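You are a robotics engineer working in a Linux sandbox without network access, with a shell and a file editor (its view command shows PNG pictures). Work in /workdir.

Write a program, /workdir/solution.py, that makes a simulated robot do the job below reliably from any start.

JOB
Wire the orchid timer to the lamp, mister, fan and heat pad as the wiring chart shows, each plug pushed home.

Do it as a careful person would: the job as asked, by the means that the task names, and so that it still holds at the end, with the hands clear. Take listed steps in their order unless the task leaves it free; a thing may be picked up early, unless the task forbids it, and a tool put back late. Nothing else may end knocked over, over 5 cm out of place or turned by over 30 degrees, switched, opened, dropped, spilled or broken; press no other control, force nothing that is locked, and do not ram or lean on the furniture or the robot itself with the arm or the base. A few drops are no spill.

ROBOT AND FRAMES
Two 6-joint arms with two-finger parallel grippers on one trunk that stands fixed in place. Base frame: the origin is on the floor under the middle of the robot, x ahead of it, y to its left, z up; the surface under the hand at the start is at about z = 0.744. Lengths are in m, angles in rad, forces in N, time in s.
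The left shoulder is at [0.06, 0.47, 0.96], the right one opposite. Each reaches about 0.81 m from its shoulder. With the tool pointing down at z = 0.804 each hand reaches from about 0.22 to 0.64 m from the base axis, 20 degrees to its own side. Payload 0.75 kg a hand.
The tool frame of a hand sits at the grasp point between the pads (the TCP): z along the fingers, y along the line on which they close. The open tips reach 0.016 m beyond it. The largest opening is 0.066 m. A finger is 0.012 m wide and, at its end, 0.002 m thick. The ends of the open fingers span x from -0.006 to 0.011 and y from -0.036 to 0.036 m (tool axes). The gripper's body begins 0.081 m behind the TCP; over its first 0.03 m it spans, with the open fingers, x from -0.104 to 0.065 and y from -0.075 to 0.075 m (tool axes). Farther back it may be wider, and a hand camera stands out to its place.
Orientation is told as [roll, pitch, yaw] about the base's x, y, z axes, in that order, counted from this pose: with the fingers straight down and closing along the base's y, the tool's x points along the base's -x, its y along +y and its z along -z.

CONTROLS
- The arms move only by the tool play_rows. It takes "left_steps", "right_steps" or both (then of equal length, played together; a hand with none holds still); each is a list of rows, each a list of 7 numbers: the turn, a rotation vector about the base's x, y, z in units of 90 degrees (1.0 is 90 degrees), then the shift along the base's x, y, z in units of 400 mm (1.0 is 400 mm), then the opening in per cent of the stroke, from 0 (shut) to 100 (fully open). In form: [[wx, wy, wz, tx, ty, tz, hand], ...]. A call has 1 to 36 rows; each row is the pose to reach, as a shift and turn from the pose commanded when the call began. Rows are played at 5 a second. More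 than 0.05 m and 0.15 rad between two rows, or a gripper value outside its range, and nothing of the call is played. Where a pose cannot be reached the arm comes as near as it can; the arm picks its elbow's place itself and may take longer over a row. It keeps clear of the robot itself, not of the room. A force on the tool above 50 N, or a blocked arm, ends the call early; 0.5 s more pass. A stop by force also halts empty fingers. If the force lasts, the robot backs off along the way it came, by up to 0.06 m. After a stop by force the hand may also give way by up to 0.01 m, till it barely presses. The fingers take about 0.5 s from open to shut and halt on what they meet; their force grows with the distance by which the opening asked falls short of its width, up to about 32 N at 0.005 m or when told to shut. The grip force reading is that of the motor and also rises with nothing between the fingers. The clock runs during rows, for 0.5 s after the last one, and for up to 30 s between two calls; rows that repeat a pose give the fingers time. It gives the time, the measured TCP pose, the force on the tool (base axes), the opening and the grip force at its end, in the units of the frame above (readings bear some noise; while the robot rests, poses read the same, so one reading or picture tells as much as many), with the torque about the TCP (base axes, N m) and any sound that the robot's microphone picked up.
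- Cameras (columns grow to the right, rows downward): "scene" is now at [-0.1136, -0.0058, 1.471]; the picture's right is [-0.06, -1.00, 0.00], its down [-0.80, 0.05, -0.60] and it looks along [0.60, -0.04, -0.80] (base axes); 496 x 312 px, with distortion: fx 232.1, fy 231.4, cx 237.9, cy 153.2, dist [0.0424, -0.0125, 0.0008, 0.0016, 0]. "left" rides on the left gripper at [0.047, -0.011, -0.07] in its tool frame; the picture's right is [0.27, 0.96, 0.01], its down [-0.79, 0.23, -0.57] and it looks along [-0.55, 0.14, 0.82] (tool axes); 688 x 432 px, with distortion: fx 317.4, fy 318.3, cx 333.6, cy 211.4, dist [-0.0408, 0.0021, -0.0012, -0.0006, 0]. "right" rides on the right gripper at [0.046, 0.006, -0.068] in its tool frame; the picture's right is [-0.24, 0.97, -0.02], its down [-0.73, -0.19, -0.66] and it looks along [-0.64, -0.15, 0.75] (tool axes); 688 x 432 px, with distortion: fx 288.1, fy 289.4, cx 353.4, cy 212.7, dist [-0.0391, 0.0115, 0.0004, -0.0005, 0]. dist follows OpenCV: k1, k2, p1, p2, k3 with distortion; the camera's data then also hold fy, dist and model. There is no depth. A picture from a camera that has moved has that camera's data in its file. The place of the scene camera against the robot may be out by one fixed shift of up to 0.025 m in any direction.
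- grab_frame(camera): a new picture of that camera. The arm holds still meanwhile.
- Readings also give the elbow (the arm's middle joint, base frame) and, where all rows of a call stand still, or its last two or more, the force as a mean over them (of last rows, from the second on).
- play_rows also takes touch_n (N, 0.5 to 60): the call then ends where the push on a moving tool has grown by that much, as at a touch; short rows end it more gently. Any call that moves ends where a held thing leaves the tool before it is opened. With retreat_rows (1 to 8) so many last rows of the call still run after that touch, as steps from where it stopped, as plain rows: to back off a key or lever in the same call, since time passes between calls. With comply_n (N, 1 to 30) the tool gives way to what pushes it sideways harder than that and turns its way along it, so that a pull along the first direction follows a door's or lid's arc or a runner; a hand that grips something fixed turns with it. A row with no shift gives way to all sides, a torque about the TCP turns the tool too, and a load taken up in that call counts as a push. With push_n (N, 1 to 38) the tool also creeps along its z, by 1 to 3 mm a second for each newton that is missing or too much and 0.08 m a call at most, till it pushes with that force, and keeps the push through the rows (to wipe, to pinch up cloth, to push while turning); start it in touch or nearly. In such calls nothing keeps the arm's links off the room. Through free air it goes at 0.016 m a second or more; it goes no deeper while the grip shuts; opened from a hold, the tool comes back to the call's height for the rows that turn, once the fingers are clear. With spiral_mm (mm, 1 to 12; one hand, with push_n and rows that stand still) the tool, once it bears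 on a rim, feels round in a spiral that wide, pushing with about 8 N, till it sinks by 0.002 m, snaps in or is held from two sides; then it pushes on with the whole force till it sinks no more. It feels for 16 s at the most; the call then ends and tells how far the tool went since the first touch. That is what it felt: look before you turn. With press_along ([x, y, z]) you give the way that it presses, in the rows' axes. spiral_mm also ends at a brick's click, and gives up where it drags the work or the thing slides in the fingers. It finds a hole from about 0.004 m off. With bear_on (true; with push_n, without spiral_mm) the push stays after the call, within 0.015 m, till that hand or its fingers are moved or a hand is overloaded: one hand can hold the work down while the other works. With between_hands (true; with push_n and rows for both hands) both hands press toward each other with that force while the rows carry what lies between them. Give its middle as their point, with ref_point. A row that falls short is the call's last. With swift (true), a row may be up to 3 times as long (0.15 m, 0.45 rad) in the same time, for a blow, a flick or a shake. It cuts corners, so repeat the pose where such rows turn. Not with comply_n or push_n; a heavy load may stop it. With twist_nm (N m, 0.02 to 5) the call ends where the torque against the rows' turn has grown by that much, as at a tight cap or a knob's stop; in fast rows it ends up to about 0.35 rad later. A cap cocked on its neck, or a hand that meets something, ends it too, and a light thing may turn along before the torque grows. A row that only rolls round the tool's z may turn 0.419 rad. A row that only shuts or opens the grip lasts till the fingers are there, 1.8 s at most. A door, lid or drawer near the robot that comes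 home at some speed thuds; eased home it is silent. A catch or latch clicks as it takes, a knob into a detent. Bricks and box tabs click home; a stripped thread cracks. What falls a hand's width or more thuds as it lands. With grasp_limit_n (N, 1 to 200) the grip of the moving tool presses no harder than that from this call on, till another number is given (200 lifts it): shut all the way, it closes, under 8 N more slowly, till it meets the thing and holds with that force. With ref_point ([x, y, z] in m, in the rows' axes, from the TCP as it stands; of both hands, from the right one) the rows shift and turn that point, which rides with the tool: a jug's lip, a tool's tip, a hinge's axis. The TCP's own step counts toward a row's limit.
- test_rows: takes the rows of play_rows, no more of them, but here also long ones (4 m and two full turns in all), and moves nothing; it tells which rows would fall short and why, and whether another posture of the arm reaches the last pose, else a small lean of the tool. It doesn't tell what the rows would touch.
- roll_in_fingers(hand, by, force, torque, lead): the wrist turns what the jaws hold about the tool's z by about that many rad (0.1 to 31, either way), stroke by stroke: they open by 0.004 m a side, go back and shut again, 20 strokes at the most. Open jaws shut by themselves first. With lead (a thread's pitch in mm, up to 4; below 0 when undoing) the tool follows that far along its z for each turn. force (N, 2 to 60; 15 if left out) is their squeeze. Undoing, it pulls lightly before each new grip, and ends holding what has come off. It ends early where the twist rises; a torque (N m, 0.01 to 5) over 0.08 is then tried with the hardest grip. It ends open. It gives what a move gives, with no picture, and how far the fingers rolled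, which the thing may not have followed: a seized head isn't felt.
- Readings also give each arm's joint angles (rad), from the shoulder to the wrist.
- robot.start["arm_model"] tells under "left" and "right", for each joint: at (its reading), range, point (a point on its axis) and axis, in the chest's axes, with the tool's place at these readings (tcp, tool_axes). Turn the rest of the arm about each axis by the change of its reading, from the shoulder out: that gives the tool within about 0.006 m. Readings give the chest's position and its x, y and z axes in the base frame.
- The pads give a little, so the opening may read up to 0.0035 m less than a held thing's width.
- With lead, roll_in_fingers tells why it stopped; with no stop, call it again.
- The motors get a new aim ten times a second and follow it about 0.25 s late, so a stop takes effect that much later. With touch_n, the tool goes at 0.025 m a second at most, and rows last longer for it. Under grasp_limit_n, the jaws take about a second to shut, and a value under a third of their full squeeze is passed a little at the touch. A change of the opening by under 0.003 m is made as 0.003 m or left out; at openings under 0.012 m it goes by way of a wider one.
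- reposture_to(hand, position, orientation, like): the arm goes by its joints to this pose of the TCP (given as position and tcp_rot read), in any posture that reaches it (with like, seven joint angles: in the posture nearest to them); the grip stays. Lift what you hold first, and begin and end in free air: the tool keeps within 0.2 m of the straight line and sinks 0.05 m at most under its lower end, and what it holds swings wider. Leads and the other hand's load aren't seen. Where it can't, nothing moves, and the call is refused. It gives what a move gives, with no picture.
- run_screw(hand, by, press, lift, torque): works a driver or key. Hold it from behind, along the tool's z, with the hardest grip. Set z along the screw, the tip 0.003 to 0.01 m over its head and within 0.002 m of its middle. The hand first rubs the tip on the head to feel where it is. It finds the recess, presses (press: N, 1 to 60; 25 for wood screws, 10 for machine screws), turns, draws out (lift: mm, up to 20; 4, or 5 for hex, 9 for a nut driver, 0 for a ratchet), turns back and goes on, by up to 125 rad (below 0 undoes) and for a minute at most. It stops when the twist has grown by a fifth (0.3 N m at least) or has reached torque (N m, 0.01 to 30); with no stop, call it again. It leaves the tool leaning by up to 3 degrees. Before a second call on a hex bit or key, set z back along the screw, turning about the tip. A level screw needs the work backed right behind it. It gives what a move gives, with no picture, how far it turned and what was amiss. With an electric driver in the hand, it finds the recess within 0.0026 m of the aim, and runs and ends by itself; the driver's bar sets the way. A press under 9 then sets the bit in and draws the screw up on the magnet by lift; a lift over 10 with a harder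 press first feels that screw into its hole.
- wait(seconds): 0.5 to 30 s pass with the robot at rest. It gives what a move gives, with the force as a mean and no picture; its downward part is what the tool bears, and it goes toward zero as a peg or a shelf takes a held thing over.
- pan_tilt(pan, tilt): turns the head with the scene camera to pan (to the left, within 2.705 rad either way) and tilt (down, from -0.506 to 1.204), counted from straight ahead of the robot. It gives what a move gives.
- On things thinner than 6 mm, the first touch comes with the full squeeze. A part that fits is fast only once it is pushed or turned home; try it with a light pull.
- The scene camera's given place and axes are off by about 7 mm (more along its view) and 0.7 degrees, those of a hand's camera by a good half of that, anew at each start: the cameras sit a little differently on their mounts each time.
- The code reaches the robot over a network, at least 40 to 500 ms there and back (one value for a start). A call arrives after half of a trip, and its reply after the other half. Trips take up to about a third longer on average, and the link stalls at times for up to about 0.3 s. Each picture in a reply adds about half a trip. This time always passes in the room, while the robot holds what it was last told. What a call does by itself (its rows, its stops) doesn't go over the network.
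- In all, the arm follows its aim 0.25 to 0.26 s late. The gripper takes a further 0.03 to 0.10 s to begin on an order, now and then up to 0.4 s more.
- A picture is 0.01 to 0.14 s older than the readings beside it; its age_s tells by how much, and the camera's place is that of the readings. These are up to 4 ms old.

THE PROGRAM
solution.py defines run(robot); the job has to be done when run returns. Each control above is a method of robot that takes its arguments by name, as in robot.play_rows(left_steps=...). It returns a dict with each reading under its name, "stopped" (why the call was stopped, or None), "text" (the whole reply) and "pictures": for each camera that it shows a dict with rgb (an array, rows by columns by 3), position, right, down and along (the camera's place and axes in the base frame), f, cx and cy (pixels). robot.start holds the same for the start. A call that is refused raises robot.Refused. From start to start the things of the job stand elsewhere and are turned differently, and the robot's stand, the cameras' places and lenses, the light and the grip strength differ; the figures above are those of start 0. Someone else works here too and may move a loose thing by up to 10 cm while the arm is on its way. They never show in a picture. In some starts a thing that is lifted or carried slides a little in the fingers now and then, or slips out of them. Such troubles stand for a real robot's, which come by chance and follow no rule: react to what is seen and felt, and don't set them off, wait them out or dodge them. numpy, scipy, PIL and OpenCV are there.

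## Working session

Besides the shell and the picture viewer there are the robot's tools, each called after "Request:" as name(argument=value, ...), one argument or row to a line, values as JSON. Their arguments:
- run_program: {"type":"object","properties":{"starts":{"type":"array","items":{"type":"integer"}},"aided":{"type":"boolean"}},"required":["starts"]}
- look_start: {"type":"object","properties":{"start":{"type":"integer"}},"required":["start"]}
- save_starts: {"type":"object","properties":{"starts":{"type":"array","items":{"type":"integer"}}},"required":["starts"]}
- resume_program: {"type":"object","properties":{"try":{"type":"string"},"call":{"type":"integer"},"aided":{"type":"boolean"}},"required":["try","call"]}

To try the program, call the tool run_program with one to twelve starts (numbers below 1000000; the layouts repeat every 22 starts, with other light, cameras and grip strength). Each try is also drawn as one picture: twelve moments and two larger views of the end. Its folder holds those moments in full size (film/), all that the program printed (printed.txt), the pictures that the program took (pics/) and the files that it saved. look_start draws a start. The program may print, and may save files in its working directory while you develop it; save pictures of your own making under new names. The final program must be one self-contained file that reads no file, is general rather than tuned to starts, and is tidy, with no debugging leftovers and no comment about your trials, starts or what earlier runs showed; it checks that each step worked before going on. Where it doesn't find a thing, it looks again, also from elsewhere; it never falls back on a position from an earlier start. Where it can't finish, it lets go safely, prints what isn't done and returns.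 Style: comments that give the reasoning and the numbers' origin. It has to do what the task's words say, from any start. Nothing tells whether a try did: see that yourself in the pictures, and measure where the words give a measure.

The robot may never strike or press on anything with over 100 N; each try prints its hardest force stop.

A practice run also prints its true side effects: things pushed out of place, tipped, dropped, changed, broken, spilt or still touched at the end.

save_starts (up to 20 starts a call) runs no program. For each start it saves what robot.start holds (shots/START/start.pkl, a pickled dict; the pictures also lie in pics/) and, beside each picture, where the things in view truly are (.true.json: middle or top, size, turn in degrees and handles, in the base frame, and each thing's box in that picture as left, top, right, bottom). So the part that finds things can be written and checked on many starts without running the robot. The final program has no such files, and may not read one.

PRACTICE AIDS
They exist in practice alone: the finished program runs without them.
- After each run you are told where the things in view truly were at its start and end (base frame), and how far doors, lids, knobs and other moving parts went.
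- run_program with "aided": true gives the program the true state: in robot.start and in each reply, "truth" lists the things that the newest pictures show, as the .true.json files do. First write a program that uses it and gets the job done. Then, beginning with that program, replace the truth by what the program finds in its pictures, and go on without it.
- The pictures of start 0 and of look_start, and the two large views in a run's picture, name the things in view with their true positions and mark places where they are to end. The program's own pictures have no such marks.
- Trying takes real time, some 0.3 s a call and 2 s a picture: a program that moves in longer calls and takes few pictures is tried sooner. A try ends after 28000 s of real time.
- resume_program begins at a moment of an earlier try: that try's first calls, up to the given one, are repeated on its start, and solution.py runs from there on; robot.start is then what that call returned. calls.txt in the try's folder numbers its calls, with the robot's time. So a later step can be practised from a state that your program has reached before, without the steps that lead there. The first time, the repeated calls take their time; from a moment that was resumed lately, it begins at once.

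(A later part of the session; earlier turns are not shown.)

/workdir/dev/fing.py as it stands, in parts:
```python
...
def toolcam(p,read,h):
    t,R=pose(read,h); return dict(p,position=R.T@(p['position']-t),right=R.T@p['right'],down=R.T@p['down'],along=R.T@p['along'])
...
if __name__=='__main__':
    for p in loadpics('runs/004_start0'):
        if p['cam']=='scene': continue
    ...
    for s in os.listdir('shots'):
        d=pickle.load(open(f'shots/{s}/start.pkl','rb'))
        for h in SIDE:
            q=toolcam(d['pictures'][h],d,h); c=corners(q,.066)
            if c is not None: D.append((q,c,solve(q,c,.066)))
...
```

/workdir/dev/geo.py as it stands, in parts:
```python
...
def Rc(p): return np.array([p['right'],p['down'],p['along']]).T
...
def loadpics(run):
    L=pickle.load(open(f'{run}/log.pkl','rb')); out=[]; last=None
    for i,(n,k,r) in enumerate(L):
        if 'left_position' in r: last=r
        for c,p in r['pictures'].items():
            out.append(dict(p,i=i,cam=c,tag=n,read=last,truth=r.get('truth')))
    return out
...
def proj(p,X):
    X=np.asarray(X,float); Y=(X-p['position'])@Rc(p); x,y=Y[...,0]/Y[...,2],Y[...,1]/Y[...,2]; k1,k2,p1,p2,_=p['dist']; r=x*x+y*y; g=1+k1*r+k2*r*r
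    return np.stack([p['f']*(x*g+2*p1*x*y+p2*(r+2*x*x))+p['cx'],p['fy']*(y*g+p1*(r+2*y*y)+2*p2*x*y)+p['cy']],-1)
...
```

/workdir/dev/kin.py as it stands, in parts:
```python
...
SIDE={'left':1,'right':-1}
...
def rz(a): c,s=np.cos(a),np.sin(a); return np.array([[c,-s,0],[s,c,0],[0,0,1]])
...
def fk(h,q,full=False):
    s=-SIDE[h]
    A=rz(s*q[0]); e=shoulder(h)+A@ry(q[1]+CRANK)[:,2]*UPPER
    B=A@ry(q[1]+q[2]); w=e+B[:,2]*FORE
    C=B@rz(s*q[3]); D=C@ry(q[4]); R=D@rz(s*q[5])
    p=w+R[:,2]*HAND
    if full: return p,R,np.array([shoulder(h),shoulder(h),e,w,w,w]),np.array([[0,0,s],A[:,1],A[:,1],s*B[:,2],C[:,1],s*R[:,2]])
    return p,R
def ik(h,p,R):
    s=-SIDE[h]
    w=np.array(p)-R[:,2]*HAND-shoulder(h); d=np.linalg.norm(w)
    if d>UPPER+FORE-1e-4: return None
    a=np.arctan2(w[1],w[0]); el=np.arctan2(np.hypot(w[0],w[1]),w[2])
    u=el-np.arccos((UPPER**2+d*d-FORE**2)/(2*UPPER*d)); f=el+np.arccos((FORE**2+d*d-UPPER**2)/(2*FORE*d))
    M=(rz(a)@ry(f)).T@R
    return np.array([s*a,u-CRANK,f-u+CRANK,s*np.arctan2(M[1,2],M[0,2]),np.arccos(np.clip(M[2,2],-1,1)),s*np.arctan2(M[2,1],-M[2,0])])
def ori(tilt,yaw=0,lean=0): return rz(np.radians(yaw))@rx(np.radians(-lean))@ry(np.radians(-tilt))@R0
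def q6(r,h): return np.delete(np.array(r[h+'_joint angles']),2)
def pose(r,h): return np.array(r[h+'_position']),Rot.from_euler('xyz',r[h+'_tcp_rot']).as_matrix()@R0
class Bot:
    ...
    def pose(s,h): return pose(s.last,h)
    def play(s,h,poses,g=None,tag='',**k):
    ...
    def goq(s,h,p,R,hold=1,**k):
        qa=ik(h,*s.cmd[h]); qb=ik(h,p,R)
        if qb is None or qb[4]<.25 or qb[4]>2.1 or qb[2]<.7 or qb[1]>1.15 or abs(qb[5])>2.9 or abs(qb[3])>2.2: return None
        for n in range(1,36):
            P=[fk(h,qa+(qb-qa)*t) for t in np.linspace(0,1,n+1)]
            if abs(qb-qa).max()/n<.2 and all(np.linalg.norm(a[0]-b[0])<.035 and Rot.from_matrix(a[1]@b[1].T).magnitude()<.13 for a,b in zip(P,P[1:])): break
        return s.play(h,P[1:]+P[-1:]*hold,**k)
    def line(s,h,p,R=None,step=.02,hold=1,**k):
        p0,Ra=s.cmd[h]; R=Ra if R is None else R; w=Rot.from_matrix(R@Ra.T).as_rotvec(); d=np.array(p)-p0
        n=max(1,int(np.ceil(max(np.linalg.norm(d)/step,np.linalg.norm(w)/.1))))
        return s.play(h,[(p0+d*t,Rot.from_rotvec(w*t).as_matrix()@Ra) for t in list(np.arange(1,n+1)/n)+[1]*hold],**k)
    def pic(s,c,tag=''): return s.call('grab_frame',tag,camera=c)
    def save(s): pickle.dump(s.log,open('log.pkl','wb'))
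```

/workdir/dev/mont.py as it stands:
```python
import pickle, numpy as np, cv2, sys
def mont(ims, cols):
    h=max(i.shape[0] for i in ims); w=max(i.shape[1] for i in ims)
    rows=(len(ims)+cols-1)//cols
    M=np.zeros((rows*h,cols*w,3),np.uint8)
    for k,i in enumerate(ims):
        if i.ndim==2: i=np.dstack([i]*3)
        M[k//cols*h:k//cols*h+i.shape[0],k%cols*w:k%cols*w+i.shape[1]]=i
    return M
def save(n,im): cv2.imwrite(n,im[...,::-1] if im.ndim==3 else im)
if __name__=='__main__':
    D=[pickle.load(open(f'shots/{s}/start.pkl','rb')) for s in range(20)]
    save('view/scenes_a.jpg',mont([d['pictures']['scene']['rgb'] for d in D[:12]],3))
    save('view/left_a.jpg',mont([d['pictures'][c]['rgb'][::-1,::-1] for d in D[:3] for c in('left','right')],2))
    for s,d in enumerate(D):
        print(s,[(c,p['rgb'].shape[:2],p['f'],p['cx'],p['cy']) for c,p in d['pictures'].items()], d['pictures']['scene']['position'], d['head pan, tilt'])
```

```bash
cd /workdir && cat > dev/fing2.py <<'E'
import sys,os; sys.path.insert(0,'dev')
from fing import *
def edges(m,w):
    P=[];T=[]
    for s in(1,-1):
        A=np.array([m[0],w/2+m[4],m[1]]);B=np.array([m[2],w/2+m[4],m[3]]); Ao=A+[0,m[9],0]
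        for a,b,n in[(Ao+np.array([m[5],m[6],-1])*.03,Ao,10),(A,B,8),(B,B+np.array([m[7],m[8],-1])*.03,10)]:
            P.append((a+np.outer(np.linspace(.15,.85,n),b-a))*[1,s,1]); T.append(np.tile((b-a)*[1,s,1]*s,(n,1)))
    return np.vstack(P),np.vstack(T)
def fit(p,m,w):
    g=cv2.GaussianBlur(p['rgb'].max(2).astype(np.float32),(0,0),.7); P,T=edges(m,w); t=np.zeros(3)
    S=lambda uv: map_coordinates(g,[uv[...,1],uv[...,0]],order=1,mode='nearest')
    uv=proj(p,P); n=proj(p,P+T*.01)-uv; n=n[:,::-1]*[1,-1]/np.linalg.norm(n,axis=1)[:,None]
    if (S(uv+n*25)-S(uv-n*12)).mean()<0: n=-n
    G=np.mgrid[-.008:.0081:.0008,-.008:.0081:.0008,-.012:.0121:.003].reshape(3,-1).T@Rc(p).T; U=proj(p,P+G[:,None])
    t=G[np.minimum(np.log((S(U+n*3)+10)/(S(U-n*3)+10)),.8).mean(1).argmax()]
    for it in range(3):
        uv=proj(p,P+t); k=np.arange(-4,4.1,.25); pr=S(uv[:,None]+n[:,None]*k[:,None]); d=np.maximum(np.diff(pr,axis=1),0)**3+1e-9; e=uv+n*((d@(k[1:]-.125))/d.sum(1))[:,None]
        s=least_squares(lambda t:((proj(p,P+t/1e3)-e)*n).sum(1),t*1e3,loss='cauchy',f_scale=.5); t=s.x/1e3
    return t,e,n,np.median(abs(s.fun))
D=[]
for s in os.listdir('shots'):
    d=pickle.load(open(f'shots/{s}/start.pkl','rb'))
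    for h in SIDE: D.append(toolcam(d['pictures'][h],d,h))
m=np.array([.010,.017,-.001,.017,0,.2,.39,-.33,.08,0.0005])
for it in range(4):
    F=[fit(p,m,.066) for p in D]
    def res(m):
        P,_=edges(m,.066); o=[]
        for p,(t,e,n,q) in zip(D,F):
            f=lambda t:((proj(p,P+t)-e)*n).sum(1); r=f(t); J=np.array([(f(t+a*1e-4)-r)/1e-4 for a in np.eye(3)]).T; ok=abs(((proj(p,edges(m0,.066)[0]+t)-e)*n).sum(1))<2.5
            dt=-np.linalg.lstsq(J[ok],r[ok],rcond=None)[0]; o+=[(r+J@dt)[ok]/.3,(t+dt)/.003]
        return np.r_[np.concatenate(o),m[4]*1e5]
    m0=m.copy(); m=least_squares(res,m,method='lm',x_scale='jac').x; T=np.array([f[0] for f in F])
    print(m,np.percentile([f[3] for f in F],[50,90,100]),T.mean(0),T.std(0),abs(T).max(0))
print(np.std([f[0]@Rc(p) for p,f in zip(D,F)],0))
for p in loadpics('runs/004_start0'):
    if p['cam']=='scene': continue
    w=p['read'][p['cam']+'_width']; q=toolcam(p,p['read'],p['cam'])
    if w>.01: f=fit(q,m,w); print(p['cam'],w,f[0]*1e3,f[3])
E
python3 dev/fing2.py
```

```text
[ 0.0086  0.0147 -0.0013  0.0148  0.      0.2016  0.4287 -0.347   0.092   0.002 ] [0.3359 0.4487 0.7789] [-0.0003 -0.0007 -0.0019] [0.0034 0.0024 0.0042] [0.0076 0.0071 0.0115]
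[ 0.0088  0.0156 -0.001   0.0157  0.      0.2017  0.4317 -0.3481  0.0931  0.0022] [0.2121 0.3446 0.4669] [ 0.0001 -0.0008  0.0005] [0.0034 0.0024 0.0042] [0.0082 0.0072 0.0088]
[ 0.0087  0.0154 -0.001   0.0155  0.      0.2025  0.43   -0.3518  0.0946  0.0023] [0.2036 0.3185 0.4362] [-0.0002 -0.0007 -0.0004] [0.0034 0.0024 0.0041] [0.0079 0.0072 0.0096]
[ 0.0087  0.0153 -0.0011  0.0154  0.      0.203   0.4284 -0.352   0.0948  0.0024] [0.2056 0.3241 0.4495] [-0.0002 -0.0007 -0.0002] [0.0034 0.0024 0.0042] [0.0079 0.0072 0.0095]
[0.0023 0.0026 0.0047]
right 0.066 [-0.5297  1.2887  2.4211] 0.2079946747627199
left 0.066 [-7.4736  5.2212  1.9683] 0.15563944470220922
left 0.066 [-7.6243  5.8954  2.1941] 0.21086009518155335
left 0.066 [-7.2337  4.9655  1.5214] 0.4100188100064575
left 0.066 [-7.8577  4.8491  2.2475] 0.16193223239907353
left 0.066 [-7.9317  4.2483  1.933 ] 0.09878563997871177
left 0.066 [-7.7526  4.4978  1.7625] 0.13088578187182676
left 0.066 [-6.6453  4.4293  2.8699] 0.1044158079385056
left 0.0401 [-7.7036  4.7823  1.6375] 0.12713685039889644
left 0.0201 [-7.5074  5.1061  1.4258] 0.21072179973860228
left 0.0129 [-7.0648  4.9147  0.1058] 0.22240330988135418
left 0.0656 [-8.0022  4.185   1.484 ] 0.20330638265652545
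right 0.066 [-0.8285  1.69    1.9891] 0.19255520261921166
right 0.066 [-1.0399  0.8651  2.2747] 0.13344365680560832
right 0.066 [-0.3258  0.8244  2.4594] 0.12420465359372293
right 0.066 [-0.5226  1.0031  2.408 ] 0.17743767396141596
right 0.066 [-0.4809  1.387   2.2008] 0.08463435621861212
right 0.066 [-0.8968  1.2827  2.5856] 0.2494909450964673
right 0.0401 [-0.8212  1.1345  2.4303] 0.15407556961556373
right 0.0201 [-1.1013  1.2822  2.8078] 0.14728053266143898
right 0.0129 [-0.5887  1.371   1.5442] 0.17070486420890785
```

```bash
cd /workdir
cat > dev/stiff.py <<'E'
import sys; sys.path.insert(0,'dev')
from geo import *
from kin import *
def jac(h,q):
    p,R,pts,ax=fk(h,q,True); return np.vstack([np.cross(ax,p-pts).T,ax.T])
if __name__=='__main__':
  for run in('runs/005_start0','runs/005_start22'):
    L=pickle.load(open(run+'/log.pkl','rb'))
    for h in SIDE:
      for tag in('step','rand'):
        T=[];E=[]
        for n,k,r in L:
            if h+'_steps' in k and tag in n:
                q=ik(h,*pose(r,h)); T.append(jac(h,q).T@np.r_[r[h+'_ft_force'],r[h+'_moment']]); E.append(q-ik(h,*r['cmd'][h]))
        T=np.array(T);E=np.array(E)
        print(h,tag,'k',(T.std(0)/E.std(0)).round(),'corr',np.array([np.corrcoef(T[:,j],E[:,j])[0,1] for j in range(6)]).round(2),'\n   tau',np.percentile(T,[8,92],axis=0).round(2).tolist(),(np.percentile(E,[8,92],axis=0)*1e3).round(1).tolist())
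E
python3 dev/stiff.py
```

```text
left step k [139. 109. 271.  19. 302.  14.] corr [ 0.52  0.61  0.95  0.16 -0.59 -0.71] 
   tau [[-0.53, -1.23, -2.53, -0.07, -1.51, -0.07], [0.5, 2.16, 2.67, 0.1, 1.34, 0.07]] [[-5.6, -22.0, 11.0, 7.4, -11.4, -18.9], [1.8, 6.8, 29.2, 16.5, -2.7, -7.7]]
left rand k [179.  70. 266.  22. 261.   7.] corr [ 0.15  0.42  0.61  0.08 -0.31 -0.37] 
   tau [[-0.68, -1.14, -2.94, -0.22, -2.28, -0.06], [0.8, 1.76, 3.43, 0.29, 2.27, 0.06]] [[-4.6, -27.5, 2.5, -10.3, -10.7, -17.9], [4.7, 10.7, 29.4, 14.3, 5.5, 4.5]]
right step k [113. 117. 268.  13. 264.  10.] corr [ 0.61  0.62  0.98  0.31 -0.71 -0.62] 
   tau [[-0.47, -1.42, -2.35, -0.1, -1.18, -0.07], [0.57, 2.31, 2.72, 0.08, 1.21, 0.07]] [[-4.2, -10.9, 6.3, 1.0, -13.3, -14.0], [3.8, 14.6, 25.2, 12.7, -4.5, 0.2]]
right rand k [ 92.  75. 251.  24. 199.   4.] corr [ 0.21  0.36  0.89 -0.03 -0.51 -0.14] 
   tau [[-0.69, -0.88, -3.03, -0.29, -1.8, -0.05], [0.45, 1.69, 3.04, 0.23, 1.76, 0.06]] [[-8.9, -13.2, 0.7, -4.9, -14.0, -15.0], [4.3, 16.2, 25.4, 14.4, 4.8, 5.4]]
left step k [123.  97. 265.  16. 285.  10.] corr [ 0.65  0.6   0.96  0.14 -0.64 -0.75] 
   tau [[-0.47, -1.01, -2.54, -0.07, -1.47, -0.06], [0.53, 1.99, 2.6, 0.1, 1.26, 0.07]] [[-4.8, -22.2, 5.8, 0.6, -7.1, -10.5], [3.1, 8.2, 25.0, 12.2, 2.3, 3.4]]
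left rand k [161.  76. 249.  18. 252.   5.] corr [ 0.32  0.47  0.69  0.06 -0.38 -0.17] 
   tau [[-0.69, -1.71, -2.97, -0.23, -2.29, -0.06], [0.96, 1.61, 3.19, 0.28, 2.27, 0.07]] [[-5.4, -26.3, -2.5, -11.9, -7.0, -17.5], [4.3, 11.6, 26.1, 12.7, 9.4, 10.1]]
right step k [121. 113. 257.  17. 236.  12.] corr [ 0.69  0.62  0.98  0.2  -0.71 -0.55] 
   tau [[-0.46, -1.47, -2.53, -0.1, -1.25, -0.09], [0.44, 2.48, 2.63, 0.08, 1.14, 0.07]] [[-4.4, -13.5, 7.9, -0.9, -11.8, -10.5], [3.3, 12.2, 26.9, 9.5, -2.3, 2.7]]
right rand k [ 92.  71. 234.  20. 184.   3.] corr [ 0.35  0.34  0.85 -0.14 -0.55 -0.41] 
   tau [[-0.68, -0.9, -3.22, -0.23, -1.88, -0.05], [0.68, 1.82, 3.12, 0.28, 1.79, 0.07]] [[-10.1, -17.1, 0.3, -8.8, -14.6, -23.7], [5.1, 16.7, 27.9, 16.5, 5.9, 8.2]]
```

```bash
cd /workdir && cat > dev/stiff2.py <<'E'
import sys; sys.path.insert(0,'dev')
from stiff import *
for run in('runs/005_start0','runs/005_start22'):
    L=pickle.load(open(run+'/log.pkl','rb'))
    for h in SIDE:
      for mode in(3,6):
        A=[];b=[]
        for n,k,r in L:
            if h+'_steps' in k and 'step' in n:
                q=ik(h,*pose(r,h)); J=jac(h,q)[:3,:mode]; M=np.linalg.pinv(J.T); e=(ik(h,*r['cmd'][h])-q)[:mode]
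                A.append(np.c_[M*e,M]); b.append(r[h+'_ft_force'])
        A=np.vstack(A);b=np.concatenate(b); x=np.linalg.lstsq(A,b,rcond=None)[0]; print(h,x[:mode].round(),(A@x-b).std(),b.std())
L=pickle.load(open('runs/005_start0/log.pkl','rb')); h='left'
for n,k,r in L:
    if h+'_steps' in k and 'step0' in n:
        q=ik(h,*pose(r,h)); print((jac(h,q)[:3,:3].T@r[h+'_ft_force']).round(2),((ik(h,*r['cmd'][h])-q)*1e3).round(1),r[h+'_moment'],q6(r,h))
E
python3 dev/stiff2.py
```

```text
left [ -65. -112. -161.] 1.6037590208594128 4.269951555062291
left [ -53. -122. -282.  115. -146.    0.] 1.5130513585388603 4.269951555062291
right [ -61.  -98. -163.] 1.5913698359644286 3.8956488865031944
right [ -88. -102. -290. -123. -236.   -0.] 1.4407950104526024 3.8956488865031944
left [ -73.  -92. -168.] 1.4704592694972245 4.174111224940656
left [ -86. -104. -314.  -56. -228.    0.] 1.291638828058475 4.174111224940656
right [ -75.  -95. -158.] 1.4856235630439765 3.874756037941812
right [ -94.  -95. -285. -122. -205.    0.] 1.315277459879309 3.874756037941812
[-0.18  1.38 -0.44] [ -1.8  -3.6 -18.5  -7.3   7.    7.8] [0.01, -0.03, -0.01] [ 0.838  0.452  1.696 -0.066  0.524  0.944]
[-0.07  2.33  1.55] [ -1.6  -0.6 -25.7  -6.9  11.2   7.5] [-0.06, -0.1, -0.05] [ 0.834  0.452  1.696 -0.063  0.524  0.939]
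[0.43 2.51 2.49] [ -1.5   3.  -27.9  -9.5  11.5   9.9] [-0.08, -0.18, -0.05] [ 0.833  0.452  1.693 -0.059  0.525  0.932]
[0.11 1.88 2.38] [ -1.7   7.7 -29.1 -10.2  11.3  11.1] [-0.09, -0.19, -0.1] [ 0.829  0.452  1.686 -0.056  0.529  0.927]
[0.36 1.36 2.58] [ -2.   10.9 -26.2  -9.   10.    9.4] [-0.08, -0.16, -0.02] [ 0.826  0.452  1.677 -0.052  0.531  0.92 ]
[0.37 1.1  2.75] [ -1.5  14.9 -27.2  -8.6  10.5   8.5] [-0.11, -0.17, -0.07] [ 0.822  0.452  1.672 -0.047  0.532  0.913]
[-0.04  0.8   2.82] [ -2.   18.3 -29.4 -10.6  10.8   9.8] [-0.09, -0.16, -0.03] [ 0.819  0.452  1.669 -0.045  0.536  0.909]
[0.3  0.47 2.96] [ -1.1  20.6 -27.  -12.1   9.   10.5] [-0.12, -0.18, -0.02] [ 0.815  0.456  1.658 -0.042  0.539  0.902]
[-0.3  -0.51 -0.25] [  2.   16.7 -19.8 -15.2   5.8  16. ] [-0.01, 0.04, 0.05] [ 0.815  0.456  1.658 -0.042  0.539  0.902]
[-0.14 -1.11 -2.2 ] [  5.   12.9 -14.8 -17.2   4.8  19.5] [0.12, 0.17, 0.02] [ 0.815  0.456  1.66  -0.044  0.539  0.906]
[ 0.16 -1.2  -2.34] [  5.6   8.9 -10.4 -15.4   2.9  18.6] [0.08, 0.2, 0.03] [ 0.819  0.456  1.662 -0.045  0.536  0.911]
[ 0.19 -0.17 -2.22] [  3.5   4.9 -14.6 -13.6   6.9  13.9] [0.07, 0.15, 0.06] [ 0.824  0.456  1.67  -0.051  0.532  0.922]
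[ 0.25 -0.09 -2.37] [  5.6   0.2 -11.2 -15.8   4.8  17.8] [0.08, 0.17, 0.08] [ 0.826  0.456  1.676 -0.054  0.531  0.925]
[-0.52  0.38 -2.66] [  3.4  -3.4 -11.  -12.    4.6  13.9] [0.11, 0.15, 0.05] [ 0.831  0.456  1.682 -0.059  0.529  0.934]
[-0.24  0.55 -2.6 ] [  4.   -6.4 -11.9 -10.5   4.1  12.3] [0.04, 0.11, 0.02] [ 0.833  0.456  1.689 -0.063  0.525  0.939]
[ 0.52  0.57 -2.83] [  4.9  -6.3 -10.6 -14.4   1.   16.6] [0.14, 0.15, 0.02] [ 0.836  0.452  1.695 -0.066  0.525  0.944]
[ 0.23  0.44 -2.98] [  5.4  -6.  -12.6 -16.2   4.3  17.8] [0.13, 0.15, 0.05] [ 0.84   0.447  1.703 -0.068  0.522  0.951]
[-0.1   0.45 -2.9 ] [  7.5  -7.3 -11.5 -16.8   3.1  21. ] [0.08, 0.17, 0.04] [ 0.84   0.445  1.709 -0.07   0.518  0.953]
[-0.37  0.38 -2.85] [  6.4  -7.6 -11.8 -17.3   5.3  19.6] [0.12, 0.16, 0.01] [ 0.845  0.442  1.714 -0.075  0.517  0.96 ]
[-0.09  0.92 -2.47] [  5.1  -5.8 -12.1 -12.2   4.   14.7] [0.08, 0.16, 0.03] [ 0.848  0.436  1.721 -0.079  0.515  0.967]
[-0.12  0.95 -1.89] [  1.5  -2.1 -18.7  -8.3   6.6   7.9] [0.08, 0.1, 0.03] [ 0.848  0.436  1.721 -0.079  0.515  0.967]
[0.89 1.54 0.18] [ -1.4   1.8 -25.4  -7.    9.3   5.9] [-0.01, -0.04, -0.03] [ 0.848  0.436  1.721 -0.077  0.515  0.965]
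[0.22 2.16 2.24] [ -1.2   5.3 -27.6 -11.5   9.7  11.8] [-0.09, -0.12, -0.04] [ 0.845  0.436  1.717 -0.073  0.515  0.956]
[0.24 1.59 2.18] [ -1.5   8.9 -28.4  -8.9   9.5   8.4] [-0.11, -0.15, -0.01] [ 0.841  0.436  1.712 -0.07   0.518  0.951]
```

```bash
cd /workdir && cat > dev/t2.py <<'E'
def jac(h,q):
    p,R,pts,ax=fk(h,q,True); return np.vstack([np.cross(ax,p-pts).T,ax.T])
DQ={'right':np.array([-.9,-3.3,1.4,30.7,-8.5,-.4])/1e3,'left':np.array([3.3,5.1,-10.5,-38.9,54,-107.3])/1e3}
BAND=np.array([3,12,8,2,3.5,2])/1e3
class B2(Bot):
    mid={'left':np.zeros(6),'right':np.zeros(6)}
    def q(s,h): return ik(h,*s.pose(h))
    def true(s,h): return fk(h,s.q(h)+DQ[h])
    def qrows(s,h,Q,**k):
        q0=s.q(h); r=s.play(h,[fk(h,q) for q in Q],**k); q=s.q(h); lag=ik(h,*s.cmd[h])-q
        return r,q-q0,lag
    def move(s,h,p,R,tol=.0007,tries=5,step=.02,**k):
        qt=ik(h,p,R)-DQ[h]
        for i in range(tries):
            q=s.q(h); e=qt-q; pt,Rt=s.true(h); err=np.linalg.norm(pt-p)
            if i and err<tol: break
            c0=ik(h,*s.cmd[h]); act=abs(e)>np.array([.6,.6,.7,2,1.5,4])/1e3
            c1=np.where(act,qt+s.mid[h]+np.sign(e)*BAND,c0)
            n=int(min(34,max(2,np.ceil(1.5*max(err/step,abs(e).max()/.08)))))
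            t=np.arange(1,n+1)/n; t=t*t*(3-2*t)
            r,d,lag=s.qrows(h,[c0+(c1-c0)*a for a in t],tag='move%d'%i,**k)
            s.mid[h]=np.where((abs(d)>.002)&(abs(d)<.03),lag-np.sign(d)*BAND,np.clip(s.mid[h],lag-BAND,lag+BAND))
            print('  move',i,((s.true(h)[0]-p)*1e3).round(1),(e*1e3).round(1),(d*1e3).round(1),(lag*1e3).round(1))
def plug(r,i): return [t for t in r['truth'] if t['name']=='barrel plug'][i]
def near(r,p): return min([t for t in r['truth'] if t['name']=='barrel plug'],key=lambda t:np.linalg.norm(t['centre']-p))
def run(robot):
    np.set_printoptions(suppress=True,linewidth=200,precision=4)
    b=B2(robot)
    try:
        for h in SIDE: b.goq(h,[.30,.40*SIDE[h],1.05],ori(0))
        for h,i,hole,lean,tilt in[('right',5,[0.4891,-0.3119,0.7801],-10,15),('left',2,[0.5262,0.0567,0.7805],20,15)]:
            t=plug(robot.start,i); yaw=t['yaw']-90; c=np.array(t['centre'])+[-.001,.005,0]; c[2]=.7507; R=ori(tilt,yaw); d=rz(np.radians(yaw))[:,0]
            G=np.array([.002,0,.0105])
            tcp=c-d*.002-R@G
            b.move(h,tcp+[0,0,.1],R,tries=1); b.pic(h)
            b.move(h,tcp+[0,0,.025],R,g=50); b.pic(h)
            b.move(h,tcp,R); b.pic(h)
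            p,Rt=b.true(h); off=Rt.T@(c+d*.023-p); off[1]=0
            r=b.play(h,[b.cmd[h]]*3,g=0); print('grip',r[h+'_width'],r[h+'_finger_force']); b.pic(h)
            b.move(h,tcp+[0,0,.05],R,tries=1); r=b.pic(h); print(near(r,tcp))
            R=ori(tilt,-5.8,lean); f=rz(np.radians(-5.8))[:,0]; hole=np.array(hole)
            b.move(h,hole-f*.03-R@off+[0,0,.02],R,tries=2); b.pic(h)
            b.move(h,hole-f*.015-R@off,R,tries=2); b.pic(h)
            b.move(h,hole-f*.003-R@off,R); r=b.pic(h); print(near(r,hole),b.q(h))
            for k in range(14):
                r=b.line(h,b.cmd[h][0]+f*.003,hold=0,tag='push'); p,Rt=b.true(h)
                print('push',((p+Rt@off-hole)@rz(np.radians(-5.8))*1e3).round(1),r[h+'_ft_force'],r[h+'_width'],((ik(h,*b.cmd[h])-b.q(h))*1e3).round(1),[near(r,hole)[k] for k in('centre','yaw','tilt')])
                if k%5==4: b.pic(h)
                if np.linalg.norm(r[h+'_ft_force'])>40 or r['stopped']: break
            b.pic(h)
            p,Rt=b.pose(h); b.line(h,p,Rt); b.play(h,[b.cmd[h]]*3,g=45); r=b.pic(h); print(near(r,hole))
            b.line(h,p+[-.01,0,.06]); r=b.pic(h); print(near(r,hole))
            b.goq(h,[.30,.40*SIDE[h],1.05],ori(0),g=100)
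    finally: b.save()
E
cat dev/kin.py dev/t2.py > solution.py
```

```text
(no output)
```

Request:
run_program(
  starts=[0],
  aided=true,
)

```text
start 0: the program ran to its end; ended at 119 s after 101 calls; force stops 0; side effects: none; picture: runs/006_start0/film.png
truly, at the start (base frame, m): black lead middle [0.334, 0.166, 0.747]; barrel plug middle [0.449, 0.222, 0.751], turned 131.0 degrees; barrel plug middle [0.431, 0.158, 0.751], turned 132.0 degrees; black lead middle [0.359, 0.048, 0.747]; barrel plug middle [0.478, 0.04, 0.751], turned 39.0 degrees; barrel plug middle [0.415, -0.078, 0.751], turned 21.0 degrees; black lead middle [0.345, -0.236, 0.747]; barrel plug middle [0.467, -0.181, 0.751], turned 100.0 degrees; barrel plug middle [0.449, -0.316, 0.751], turned 62.0 degrees; black lead middle [0.259, -0.412, 0.747]; barrel plug middle [0.283, -0.286, 0.751], turned 139.0 degrees; barrel plug middle [0.407, -0.399, 0.751], turned 101.0 degrees; perch middle [0.488, 0.286, 0.763], turned -70.0 degrees; perch middle [0.469, 0.337, 0.763], turned -70.0 degrees; perch block middle [0.473, 0.368, 0.754], turned -70.0 degrees; perch middle [0.45, 0.388, 0.763], turned -70.0 degrees
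truly, at the end (base frame, m): black lead middle [0.334, 0.166, 0.747]; barrel plug middle [0.449, 0.222, 0.751], turned 131.0 degrees; barrel plug middle [0.431, 0.158, 0.751], turned 132.0 degrees; black lead middle [0.363, 0.03, 0.747]; barrel plug middle [0.499, 0.013, 0.751], turned 56.0 degrees; barrel plug middle [0.414, -0.076, 0.751], turned 29.0 degrees; black lead middle [0.356, -0.246, 0.752]; barrel plug middle [0.467, -0.181, 0.751], turned 100.0 degrees; barrel plug middle [0.471, -0.314, 0.774], turned 84.0 degrees; black lead middle [0.259, -0.412, 0.747]; barrel plug middle [0.283, -0.286, 0.751], turned 139.0 degrees; barrel plug middle [0.407, -0.399, 0.751], turned 101.0 degrees; perch middle [0.432, 0.44, 0.763], turned -70.0 degrees; perch middle [0.45, 0.388, 0.763], turned -70.0 degrees; perch middle [0.469, 0.337, 0.763], turned -70.0 degrees; perch block middle [0.473, 0.368, 0.754], turned -70.0 degrees
0.2 -21.8] [ -0.9  25.2 -40.3 -16.9  16.5  20. ]
  move 0 [-1.   2.5 -3. ] [-11.7  33.7 -61.2  -8.7  38.2   8.5] [-14.5  35.2 -55.1  -5.   39.6   7.1] [  0.8  23.7 -46.3 -24.6  22.1  25.4]
  move 1 [ 0.2 -0.6  0.3] [ 2.9 -1.5 -6.  -3.7 -1.4  1.4] [  4.8   1.1 -13.9 -13.4   6.7  12.4] [  4.9  -1.4 -38.4 -15.   15.5  13. ]
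{'name': 'barrel plug', 'centre': [0.503, 0.054, 0.781], 'size': [0.013, 0.013, 0.046], 'yaw': 83.0, 'tilt': 90, 'foot_top_z': [0.772, 0.789]} [0.7034 0.8065 1.29   0.2403 0.5944 0.6246]
push [ 0.  -2.3  4.4] [-4.9, 3.9, -1.6] 0.0122 [  2.7   7.6 -44.1 -18.4  21.1  19.9] [[0.505, 0.052, 0.785], 83.0, 90]
push [ 1.4 -5.3  8.9] [-9.9, 8.1, 0.1] 0.0122 [ -2.8  16.5 -46.  -17.7  18.6  17. ] [[0.506, 0.049, 0.789], 83.0, 91]
push [ 1.1 -8.6 11. ] [-13.4, 9.8, 1.7] 0.0122 [-10.   23.3 -51.8 -17.6  18.5  15.7] [[0.506, 0.046, 0.791], 82.0, 91]
push [  1.3 -11.6   9.6] [-13.9, 8.6, 2.1] 0.0122 [-15.6  20.8 -50.7 -20.4  15.7  15.3] [[0.506, 0.043, 0.79], 82.0, 90]
push [  1.3 -14.3   8.4] [-16.1, 10.5, 2.2] 0.0122 [-21.7  20.2 -52.4 -20.8  14.   13.3] [[0.505, 0.04, 0.789], 82.0, 90]
push [  1.2 -17.4   7.3] [-19.0, 11.4, 2.0] 0.0122 [-28.5  18.5 -51.  -19.2   9.4  12.7] [[0.505, 0.037, 0.788], 82.0, 90]
push [  1.2 -20.    6. ] [-20.4, 10.3, 2.8] 0.0122 [-33.4  18.1 -54.2 -23.4   9.8  14.8] [[0.505, 0.035, 0.787], 82.0, 90]
push [  1.5 -22.3   5.2] [-20.7, 13.0, 2.5] 0.0122 [-38.7  18.1 -56.  -23.2   8.3  13.3] [[0.504, 0.032, 0.786], 81.0, 89]
push [  1.3 -24.5   4.9] [-22.6, 12.8, 3.4] 0.0122 [-44.3  20.2 -59.5 -22.2   5.   10.5] [[0.504, 0.03, 0.786], 81.0, 89]
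push [  1.2 -28.2   3.5] [-24.1, 12.7, 2.3] 0.0122 [-50.9  18.2 -59.7 -25.1   4.9  12. ] [[0.504, 0.027, 0.784], 81.0, 89]
push [  1.2 -31.    2.3] [-25.4, 13.0, 2.4] 0.0122 [-56.9  17.4 -61.  -25.4   3.    9.9] [[0.503, 0.024, 0.783], 81.0, 89]
push [  1.4 -33.7   1.4] [-26.7, 14.5, 2.7] 0.0122 [-62.2  16.8 -61.6 -26.1   0.4  10.8] [[0.503, 0.021, 0.783], 81.0, 89]
push [  1.3 -36.9   0.3] [-26.2, 13.4, 2.1] 0.0122 [-67.9  16.  -63.  -29.6  -0.5  12.2] [[0.503, 0.018, 0.782], 80.0, 88]
push [ 10.  -39.7   8.2] [-20.9, 9.7, 2.0] 0.0122 [-66.9  22.3 -56.9 -28.5  14.5  13.6] [[0.511, 0.015, 0.789], 80.0, 90]
{'name': 'barrel plug', 'centre': [0.499, 0.013, 0.751], 'size': [0.013, 0.013, 0.046], 'yaw': 56.0, 'tilt': 90, 'foot_top_z': [0.744, 0.757]}
{'name': 'barrel plug', 'centre': [0.499, 0.013, 0.751], 'size': [0.013, 0.013, 0.046], 'yaw': 56.0, 'tilt': 90, 'foot_top_z': [0.744, 0.757]}
```

```bash
cd /workdir && head -56 runs/006_start0/printed.txt | cut -c1-190 | sed "s/'name': 'barrel plug', //; s/'size': .0.013, 0.013, 0.046.,//"; python3 -c "
import sys; sys.path.insert(0,'dev')
from geo import *
P=loadpics('runs/006_start0')[3:]
print(len(P))
save('view/a.jpg',mont([((p['rgb'][::-1,::-1][60:,120:570]/255)**.75*255).astype(np.uint8) for i,p in enumerate(P) if i%13 in(1,2,4,5,6,7,10,12)],4))
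"
```

```text
  move 0 [-2.8 -1.4 -2.5] [ 213.7  645.1  -58.2 -332.7 -709.2  895.4] [ 214.1  643.2  -45.1 -334.9 -716.5  898. ] [  2.7  13.9 -21.1   0.2   3.8  -0.6]
  move 0 [ 0.6  1.  -0.6] [  -0.3  168.2   33.9  -79.3 -194.   105.2] [   1.6  170.2   34.1  -85.1 -200.   112.7] [ 1.  11.9 -5.4  3.9  2.8 -5.5]
  move 1 [-0.5  0.5 -1.3] [-2.  -2.  -0.2  5.9  5.9 -7.5] [-0.4  0.1  2.5  2.5  0.1 -5.7] [ -4.6 -12.2  -7.9   7.2   9.7  -7.3]
  move 2 [-0.  -1.5 -1. ] [-1.6 -2.1 -2.8  3.4  5.8 -1.8] [-5.6  0.1 -2.8  6.9  6.1 -4. ] [ -0.6 -14.4 -23.9   3.8   9.4  -3.3]
  move 3 [0.9 1.4 1.3] [ 4.  -2.2  0.  -3.5 -0.3  2.2] [  8.1  -3.   -3.3 -10.6   2.    6.4] [  1.4 -13.6 -20.6   7.    7.4  -9.8]
  move 4 [-0.7 -0.3 -0.5] [-4.   0.8  3.3  7.2 -2.3 -4.3] [-3.8 -0.2  8.   4.3 -7.1 -6.4] [ -4.8  11.4  -9.3  13.9   5.1 -11.6]
  move 0 [1.1 1.  1.6] [ -0.2  64.7  -2.9 -35.3 -55.6  48.1] [ -0.2  61.4  -4.1 -32.5 -57.8  47.8] [ -4.5  14.6 -24.1   7.1   7.3  -7.4]
  move 1 [1.5 0.6 0.9] [ 0.1  3.3  1.2 -2.8  2.1  0.3] [  1.8   2.3   0.3 -14.1  -0.7   9.6] [ -6.4  15.6  -7.2  18.4  14.9 -17. ]
  move 2 [1.2 0.4 0.9] [-1.8  1.   0.9 11.3  2.8 -9.3] [ -3.   -0.6   0.   12.   -0.6 -22.9] [-5.2 17.1 -6.3 21.7 18.3 -7.4]
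  move 3 [ 0.2 -0.4  0.9] [ 1.2  1.5  0.9 -0.7  3.4 13.5] [-0.   0.4 -2.5  5.3 11.3 11.3] [ 2.  18.3 -2.9 16.3 10.5 -1.2]
  move 4 [-0.2 -0.8  1. ] [ 1.2  1.1  3.4 -6.  -7.9  2.2] [  0.7  -3.7   8.8 -12.2 -11.    7.5] [ 2.5 23.   7.8 18.5  6.7 -8.6]
grip 0.0122 32.2
  move 0 [-11.9  -4.8 -18.9] [   1.9 -114.5  -25.6   81.   130.9  -95.3] [  3.4 -78.1  -9.3  88.5 132.1 -99.4] [  1.  -13.4 -24.5  15.   12.5  -8.5]
{'centre': [0.437, -0.321, 0.781],  'yaw': 61.0, 'tilt': 88, 'foot_top_z': [0.774, 0.789]}
  move 0 [0.7 1.3 1. ] [-102.2 -125.9  155.1  401.4 -278.4 -771.2] [-104.2 -125.8  150.1  423.1 -272.9 -783.4] [ -2.9 -13.5  -3.6  -2.7   1.2  -0.4]
  move 1 [-0.3  0.1  0.9] [  2.1  -0.1   5.  -21.7  -5.5  12.1] [-0.7 -4.2  9.1 -4.2 -9.4 -9.5] [  3.8  -9.3  -7.7 -20.2   5.2  21.3]
  move 0 [-0.4 -1.9 -1.5] [-17.2  86.2 -50.5   4.8 -30.9 -18.9] [-22.   87.6 -45.   11.7 -38.1 -23.6] [  2.6  13.3 -29.2 -23.1  12.4  26. ]
  move 1 [1.7 1.5 1. ] [ 4.8 -1.3 -5.5 -6.9  7.3  4.7] [  8.    0.9 -15.6 -16.8  16.3  14.8] [  5.5 -11.5 -19.2 -17.2   3.4  20. ]
  move 0 [-1.1  0.3 -1.1] [-18.1  21.  -34.1  17.6  12.6 -30.7] [-17.2  22.5 -31.6  21.6  10.6 -31.9] [ -1.4  11.  -21.8 -17.3   5.4  17.1]
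  move 1 [ 0.9 -0.9 -0.2] [-0.9 -1.4 -2.6 -4.   2.   1.2] [-4.2  0.4 -4.9 -0.7  3.  -9.5] [  1.9 -14.8 -19.4 -24.6   4.4  26.6]
  move 2 [-0.9 -0.3 -0.1] [ 3.3 -1.8  2.3 -3.4 -1.  10.7] [  4.8  -3.3   5.5 -11.1  -1.7  18.6] [  6.4 -13.3  -6.6 -16.9   6.2  22.8]
  move 3 [-0.2  0.8 -0. ] [-1.5  1.5 -3.1  7.7  0.7 -7.9] [ -1.4   1.2  -1.7  17.9  -2.4 -10.9] [  0.2  10.9 -24.  -23.1   8.6  21.8]
  move 4 [ 0.2 -0.7  0.2] [ -0.2   0.2  -1.4 -10.2   3.2   3. ] [  0.2  -0.6  -0.4 -21.5   1.8   4. ] [ -0.   11.6 -25.  -15.7  16.9  17.7]
{'centre': [0.465, -0.315, 0.78],  'yaw': 84.0, 'tilt': 90, 'foot_top_z': [0.773, 0.788]} [0.3632 0.4177 2.0226 0.048  0.4002 0.4098]
push [-1.7 -0.3 -0.2] [-9.1, -1.8, 1.6] 0.0122 [ -2.8  13.2 -28.4 -13.1  14.3  12.1] [[0.466, -0.315, 0.78], 84.0, 90]
push [-0.1  0.3 -0.9] [-11.5, -3.1, 3.1] 0.0122 [ -5.5  12.6 -29.7 -11.8  12.7  10.7] [[0.468, -0.315, 0.78], 84.0, 90]
push [ 0.4  0.7 -1.4] [-14.3, -3.9, 5.1] 0.0122 [ -7.9  15.1 -34.6 -14.1  10.1  11.7] [[0.468, -0.315, 0.779], 84.0, 90]
push [ 1.8  0.2 -1.9] [-18.1, -4.8, 8.5] 0.0122 [ -8.4  16.  -36.5 -13.4   5.    7.9] [[0.47, -0.315, 0.779], 84.0, 90]
push [ 2.6  0.4 -3. ] [-20.1, -5.6, 10.1] 0.0122 [-10.6  16.4 -40.6 -14.5   3.7   6.2] [[0.47, -0.315, 0.778], 84.0, 92]
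push [ 3.2  0.8 -4.3] [-22.8, -6.1, 9.3] 0.0122 [-13.8  15.6 -43.  -12.4  -0.5   0.2] [[0.47, -0.315, 0.777], 84.0, 95]
push [ 3.6  0.8 -5.8] [-24.6, -6.4, 9.8] 0.0122 [-15.5  15.  -45.4 -14.   -7.    0.8] [[0.471, -0.315, 0.777], 84.0, 97]
push [ 4.9  1.  -7.7] [-26.1, -6.7, 10.0] 0.0122 [-16.8  11.9 -46.7 -15.4  -8.8   1.9] [[0.471, -0.314, 0.775], 84.0, 101]
push [ 5.4  1.4 -8.8] [-27.8, -6.9, 9.4] 0.0122 [-19.5  12.8 -52.3 -15.3  -8.7   2.8] [[0.471, -0.314, 0.775], 84.0, 103]
push [  5.9   1.6 -10.1] [-37.9, -9.3, 11.1] 0.0122 [-22.1  13.3 -57.3 -14.5  -9.4   0. ] [[0.471, -0.314, 0.774], 84.0, 104]
{'centre': [0.471, -0.314, 0.774],  'yaw': 84.0, 'tilt': 104, 'foot_top_z': [0.761, 0.787]}
{'centre': [0.471, -0.314, 0.774],  'yaw': 84.0, 'tilt': 104, 'foot_top_z': [0.761, 0.787]}
  move 0 [-2.7  3.2 -3. ] [ 510.8 1123.5 -870.7   53.5 -562.1 -282.6] [ 503.2 1121.7 -859.3   77.5 -555.1 -298. ] [ 10.7  13.7 -19.4 -22.  -10.5  13.3]
  move 0 [-2.7 -0.1  0. ] [   7.7  109.3   47.8  -20.1 -173.7    8.6] [   7.2  101.2   64.7   -4.7 -184.6   -8.4] [ 11.1  21.9 -20.2 -37.5   0.4  30.4]
  move 1 [-2.2  3.2 -5.1] [  0.4   8.2 -16.9 -15.4  10.9  17. ] [  1.6   9.7  -3.2 -24.    6.5  25.2] [  9.5  20.3 -33.9 -28.8   4.8  26.2]
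  move 2 [ 0.3 -1.7  2.2] [ -1.1  -1.5 -13.7   8.6   4.4  -8.2] [  0.6  -1.6 -21.1   8.2   9.2 -11.4] [  3.4  -3.6 -26.4 -24.5  -0.1  25.4]
  move 3 [-1.4  0.4 -2.3] [-1.7  0.1  7.5  0.4 -4.8  3.2] [ -1.2   0.6  14.5   3.3 -10.   -2. ] [  2.9  -4.1 -17.4 -27.8  -1.9  27.4]
  move 4 [0.7 0.1 1.4] [-0.5 -0.5 -7.  -2.9  5.1  5.3] [ -0.8  -0.5 -12.2  -5.9  11.5   6.7] [  3.7  -3.7 -28.1 -28.9  -1.3  30. ]
  move 0 [ 0.6 -0.2  1.6] [  0.3  45.    7.6   4.4 -53.6  -3.7] [ -0.9  41.3  10.    7.4 -56.5  -0.5] [  4.6  23.6 -14.5 -27.8  -5.4  30.5]
  move 1 [ 0.6 -0.3  1.8] [ 1.2  3.8 -2.4 -3.   2.9 -3.2] [ 1.1 -0.  -0.4 -4.3  0.2  6. ] [  9.   27.4 -32.5 -30.5   1.4  24.4]
  move 2 [ 0.7 -0.5  1.7] [ 0.1  3.8 -2.   1.3  2.7 -9.3] [ -1.    1.1  -2.3   4.7   1.9 -13.8] [ 10.   30.1 -32.2 -35.3   2.2  25. ]
  move 3 [ 0.8 -0.5  1.7] [ 1.1  2.7  0.3 -3.4  0.8  4.5] [ 0.4  1.5 -2.9 -2.   2.8 -3.7] [ 10.7  31.3 -29.3 -40.7  -0.6  37.2]
  move 4 [ 0.9 -0.7  1.6] [ 0.7  1.2  3.3 -1.4 -2.   8.2] [ 1.3 -2.3  5.6 -5.  -8.4  2.4] [ 10.1  34.8 -15.6 -35.7  -1.2  47. ]
grip 0.0122 31.2
  move 0 [ -4.1   5.6 -27.7] [ -7.2 -82.2 -15.4  -5.  103.3   8.1] [ -6.5 -32.2 -21.6 -14.4 106.7  28. ] [  4.  -15.2 -25.5 -26.3   2.4  27.1]
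{'centre': [0.474, 0.048, 0.771],  'yaw': 39.0, 'tilt': 87, 'foot_top_z': [0.763, 0.779]}
  move 0 [-1.7 -0.4 -0.5] [ -50.4 -183.5  305.4  172.9 -318.8  644.3] [ -44.3 -187.3  315.4  157.2 -330.5  656.8] [ -2.1 -11.4 -19.4  -6.6  10.5  14.7]
  move 1 [-1.   0.8 -0.6] [ -6.1   3.8  -9.9  15.7  11.7 -12.5] [-5.6 -0.5  1.8 17.3  0.6 -6. ] [ -2.6  13.1 -37.2  -8.3  21.6   8.2]
  move 0 [-0.   0.3  4. ] [-18.   77.9 -77.9  12.1   6.9 -34.5] [-18.6  68.9 -75.   11.7  11.1 -29.5] [ -2.   22.1 -40.1  -7.8  17.5   3.1]
  move 1 [ 1.5 -0.9  2.4] [ 0.6  9.  -2.9  0.5 -4.1 -5. ] [ -1.2   5.9  -2.8   9.1 -10.2 -21.8] [ -0.9  25.2 -40.3 -16.9  16.5  20. ]
  move 0 [-1.   2.5 -3. ] [-11.7  33.7 -61.2  -8.7  38.2   8.5] [-14.5  35.2 -55.1  -5.   39.6   7.1] [  0.8  23.7 -46.3 -24.6  22.1  25.4]
  move 1 [ 0.2 -0.6  0.3] [ 2.9 -1.5 -6.  -3.7 -1.4  1.4] [  4.8   1.1 -13.9 -13.4   6.7  12.4] [  4.9  -1.4 -38.4 -15.   15.5  13. ]
26
```

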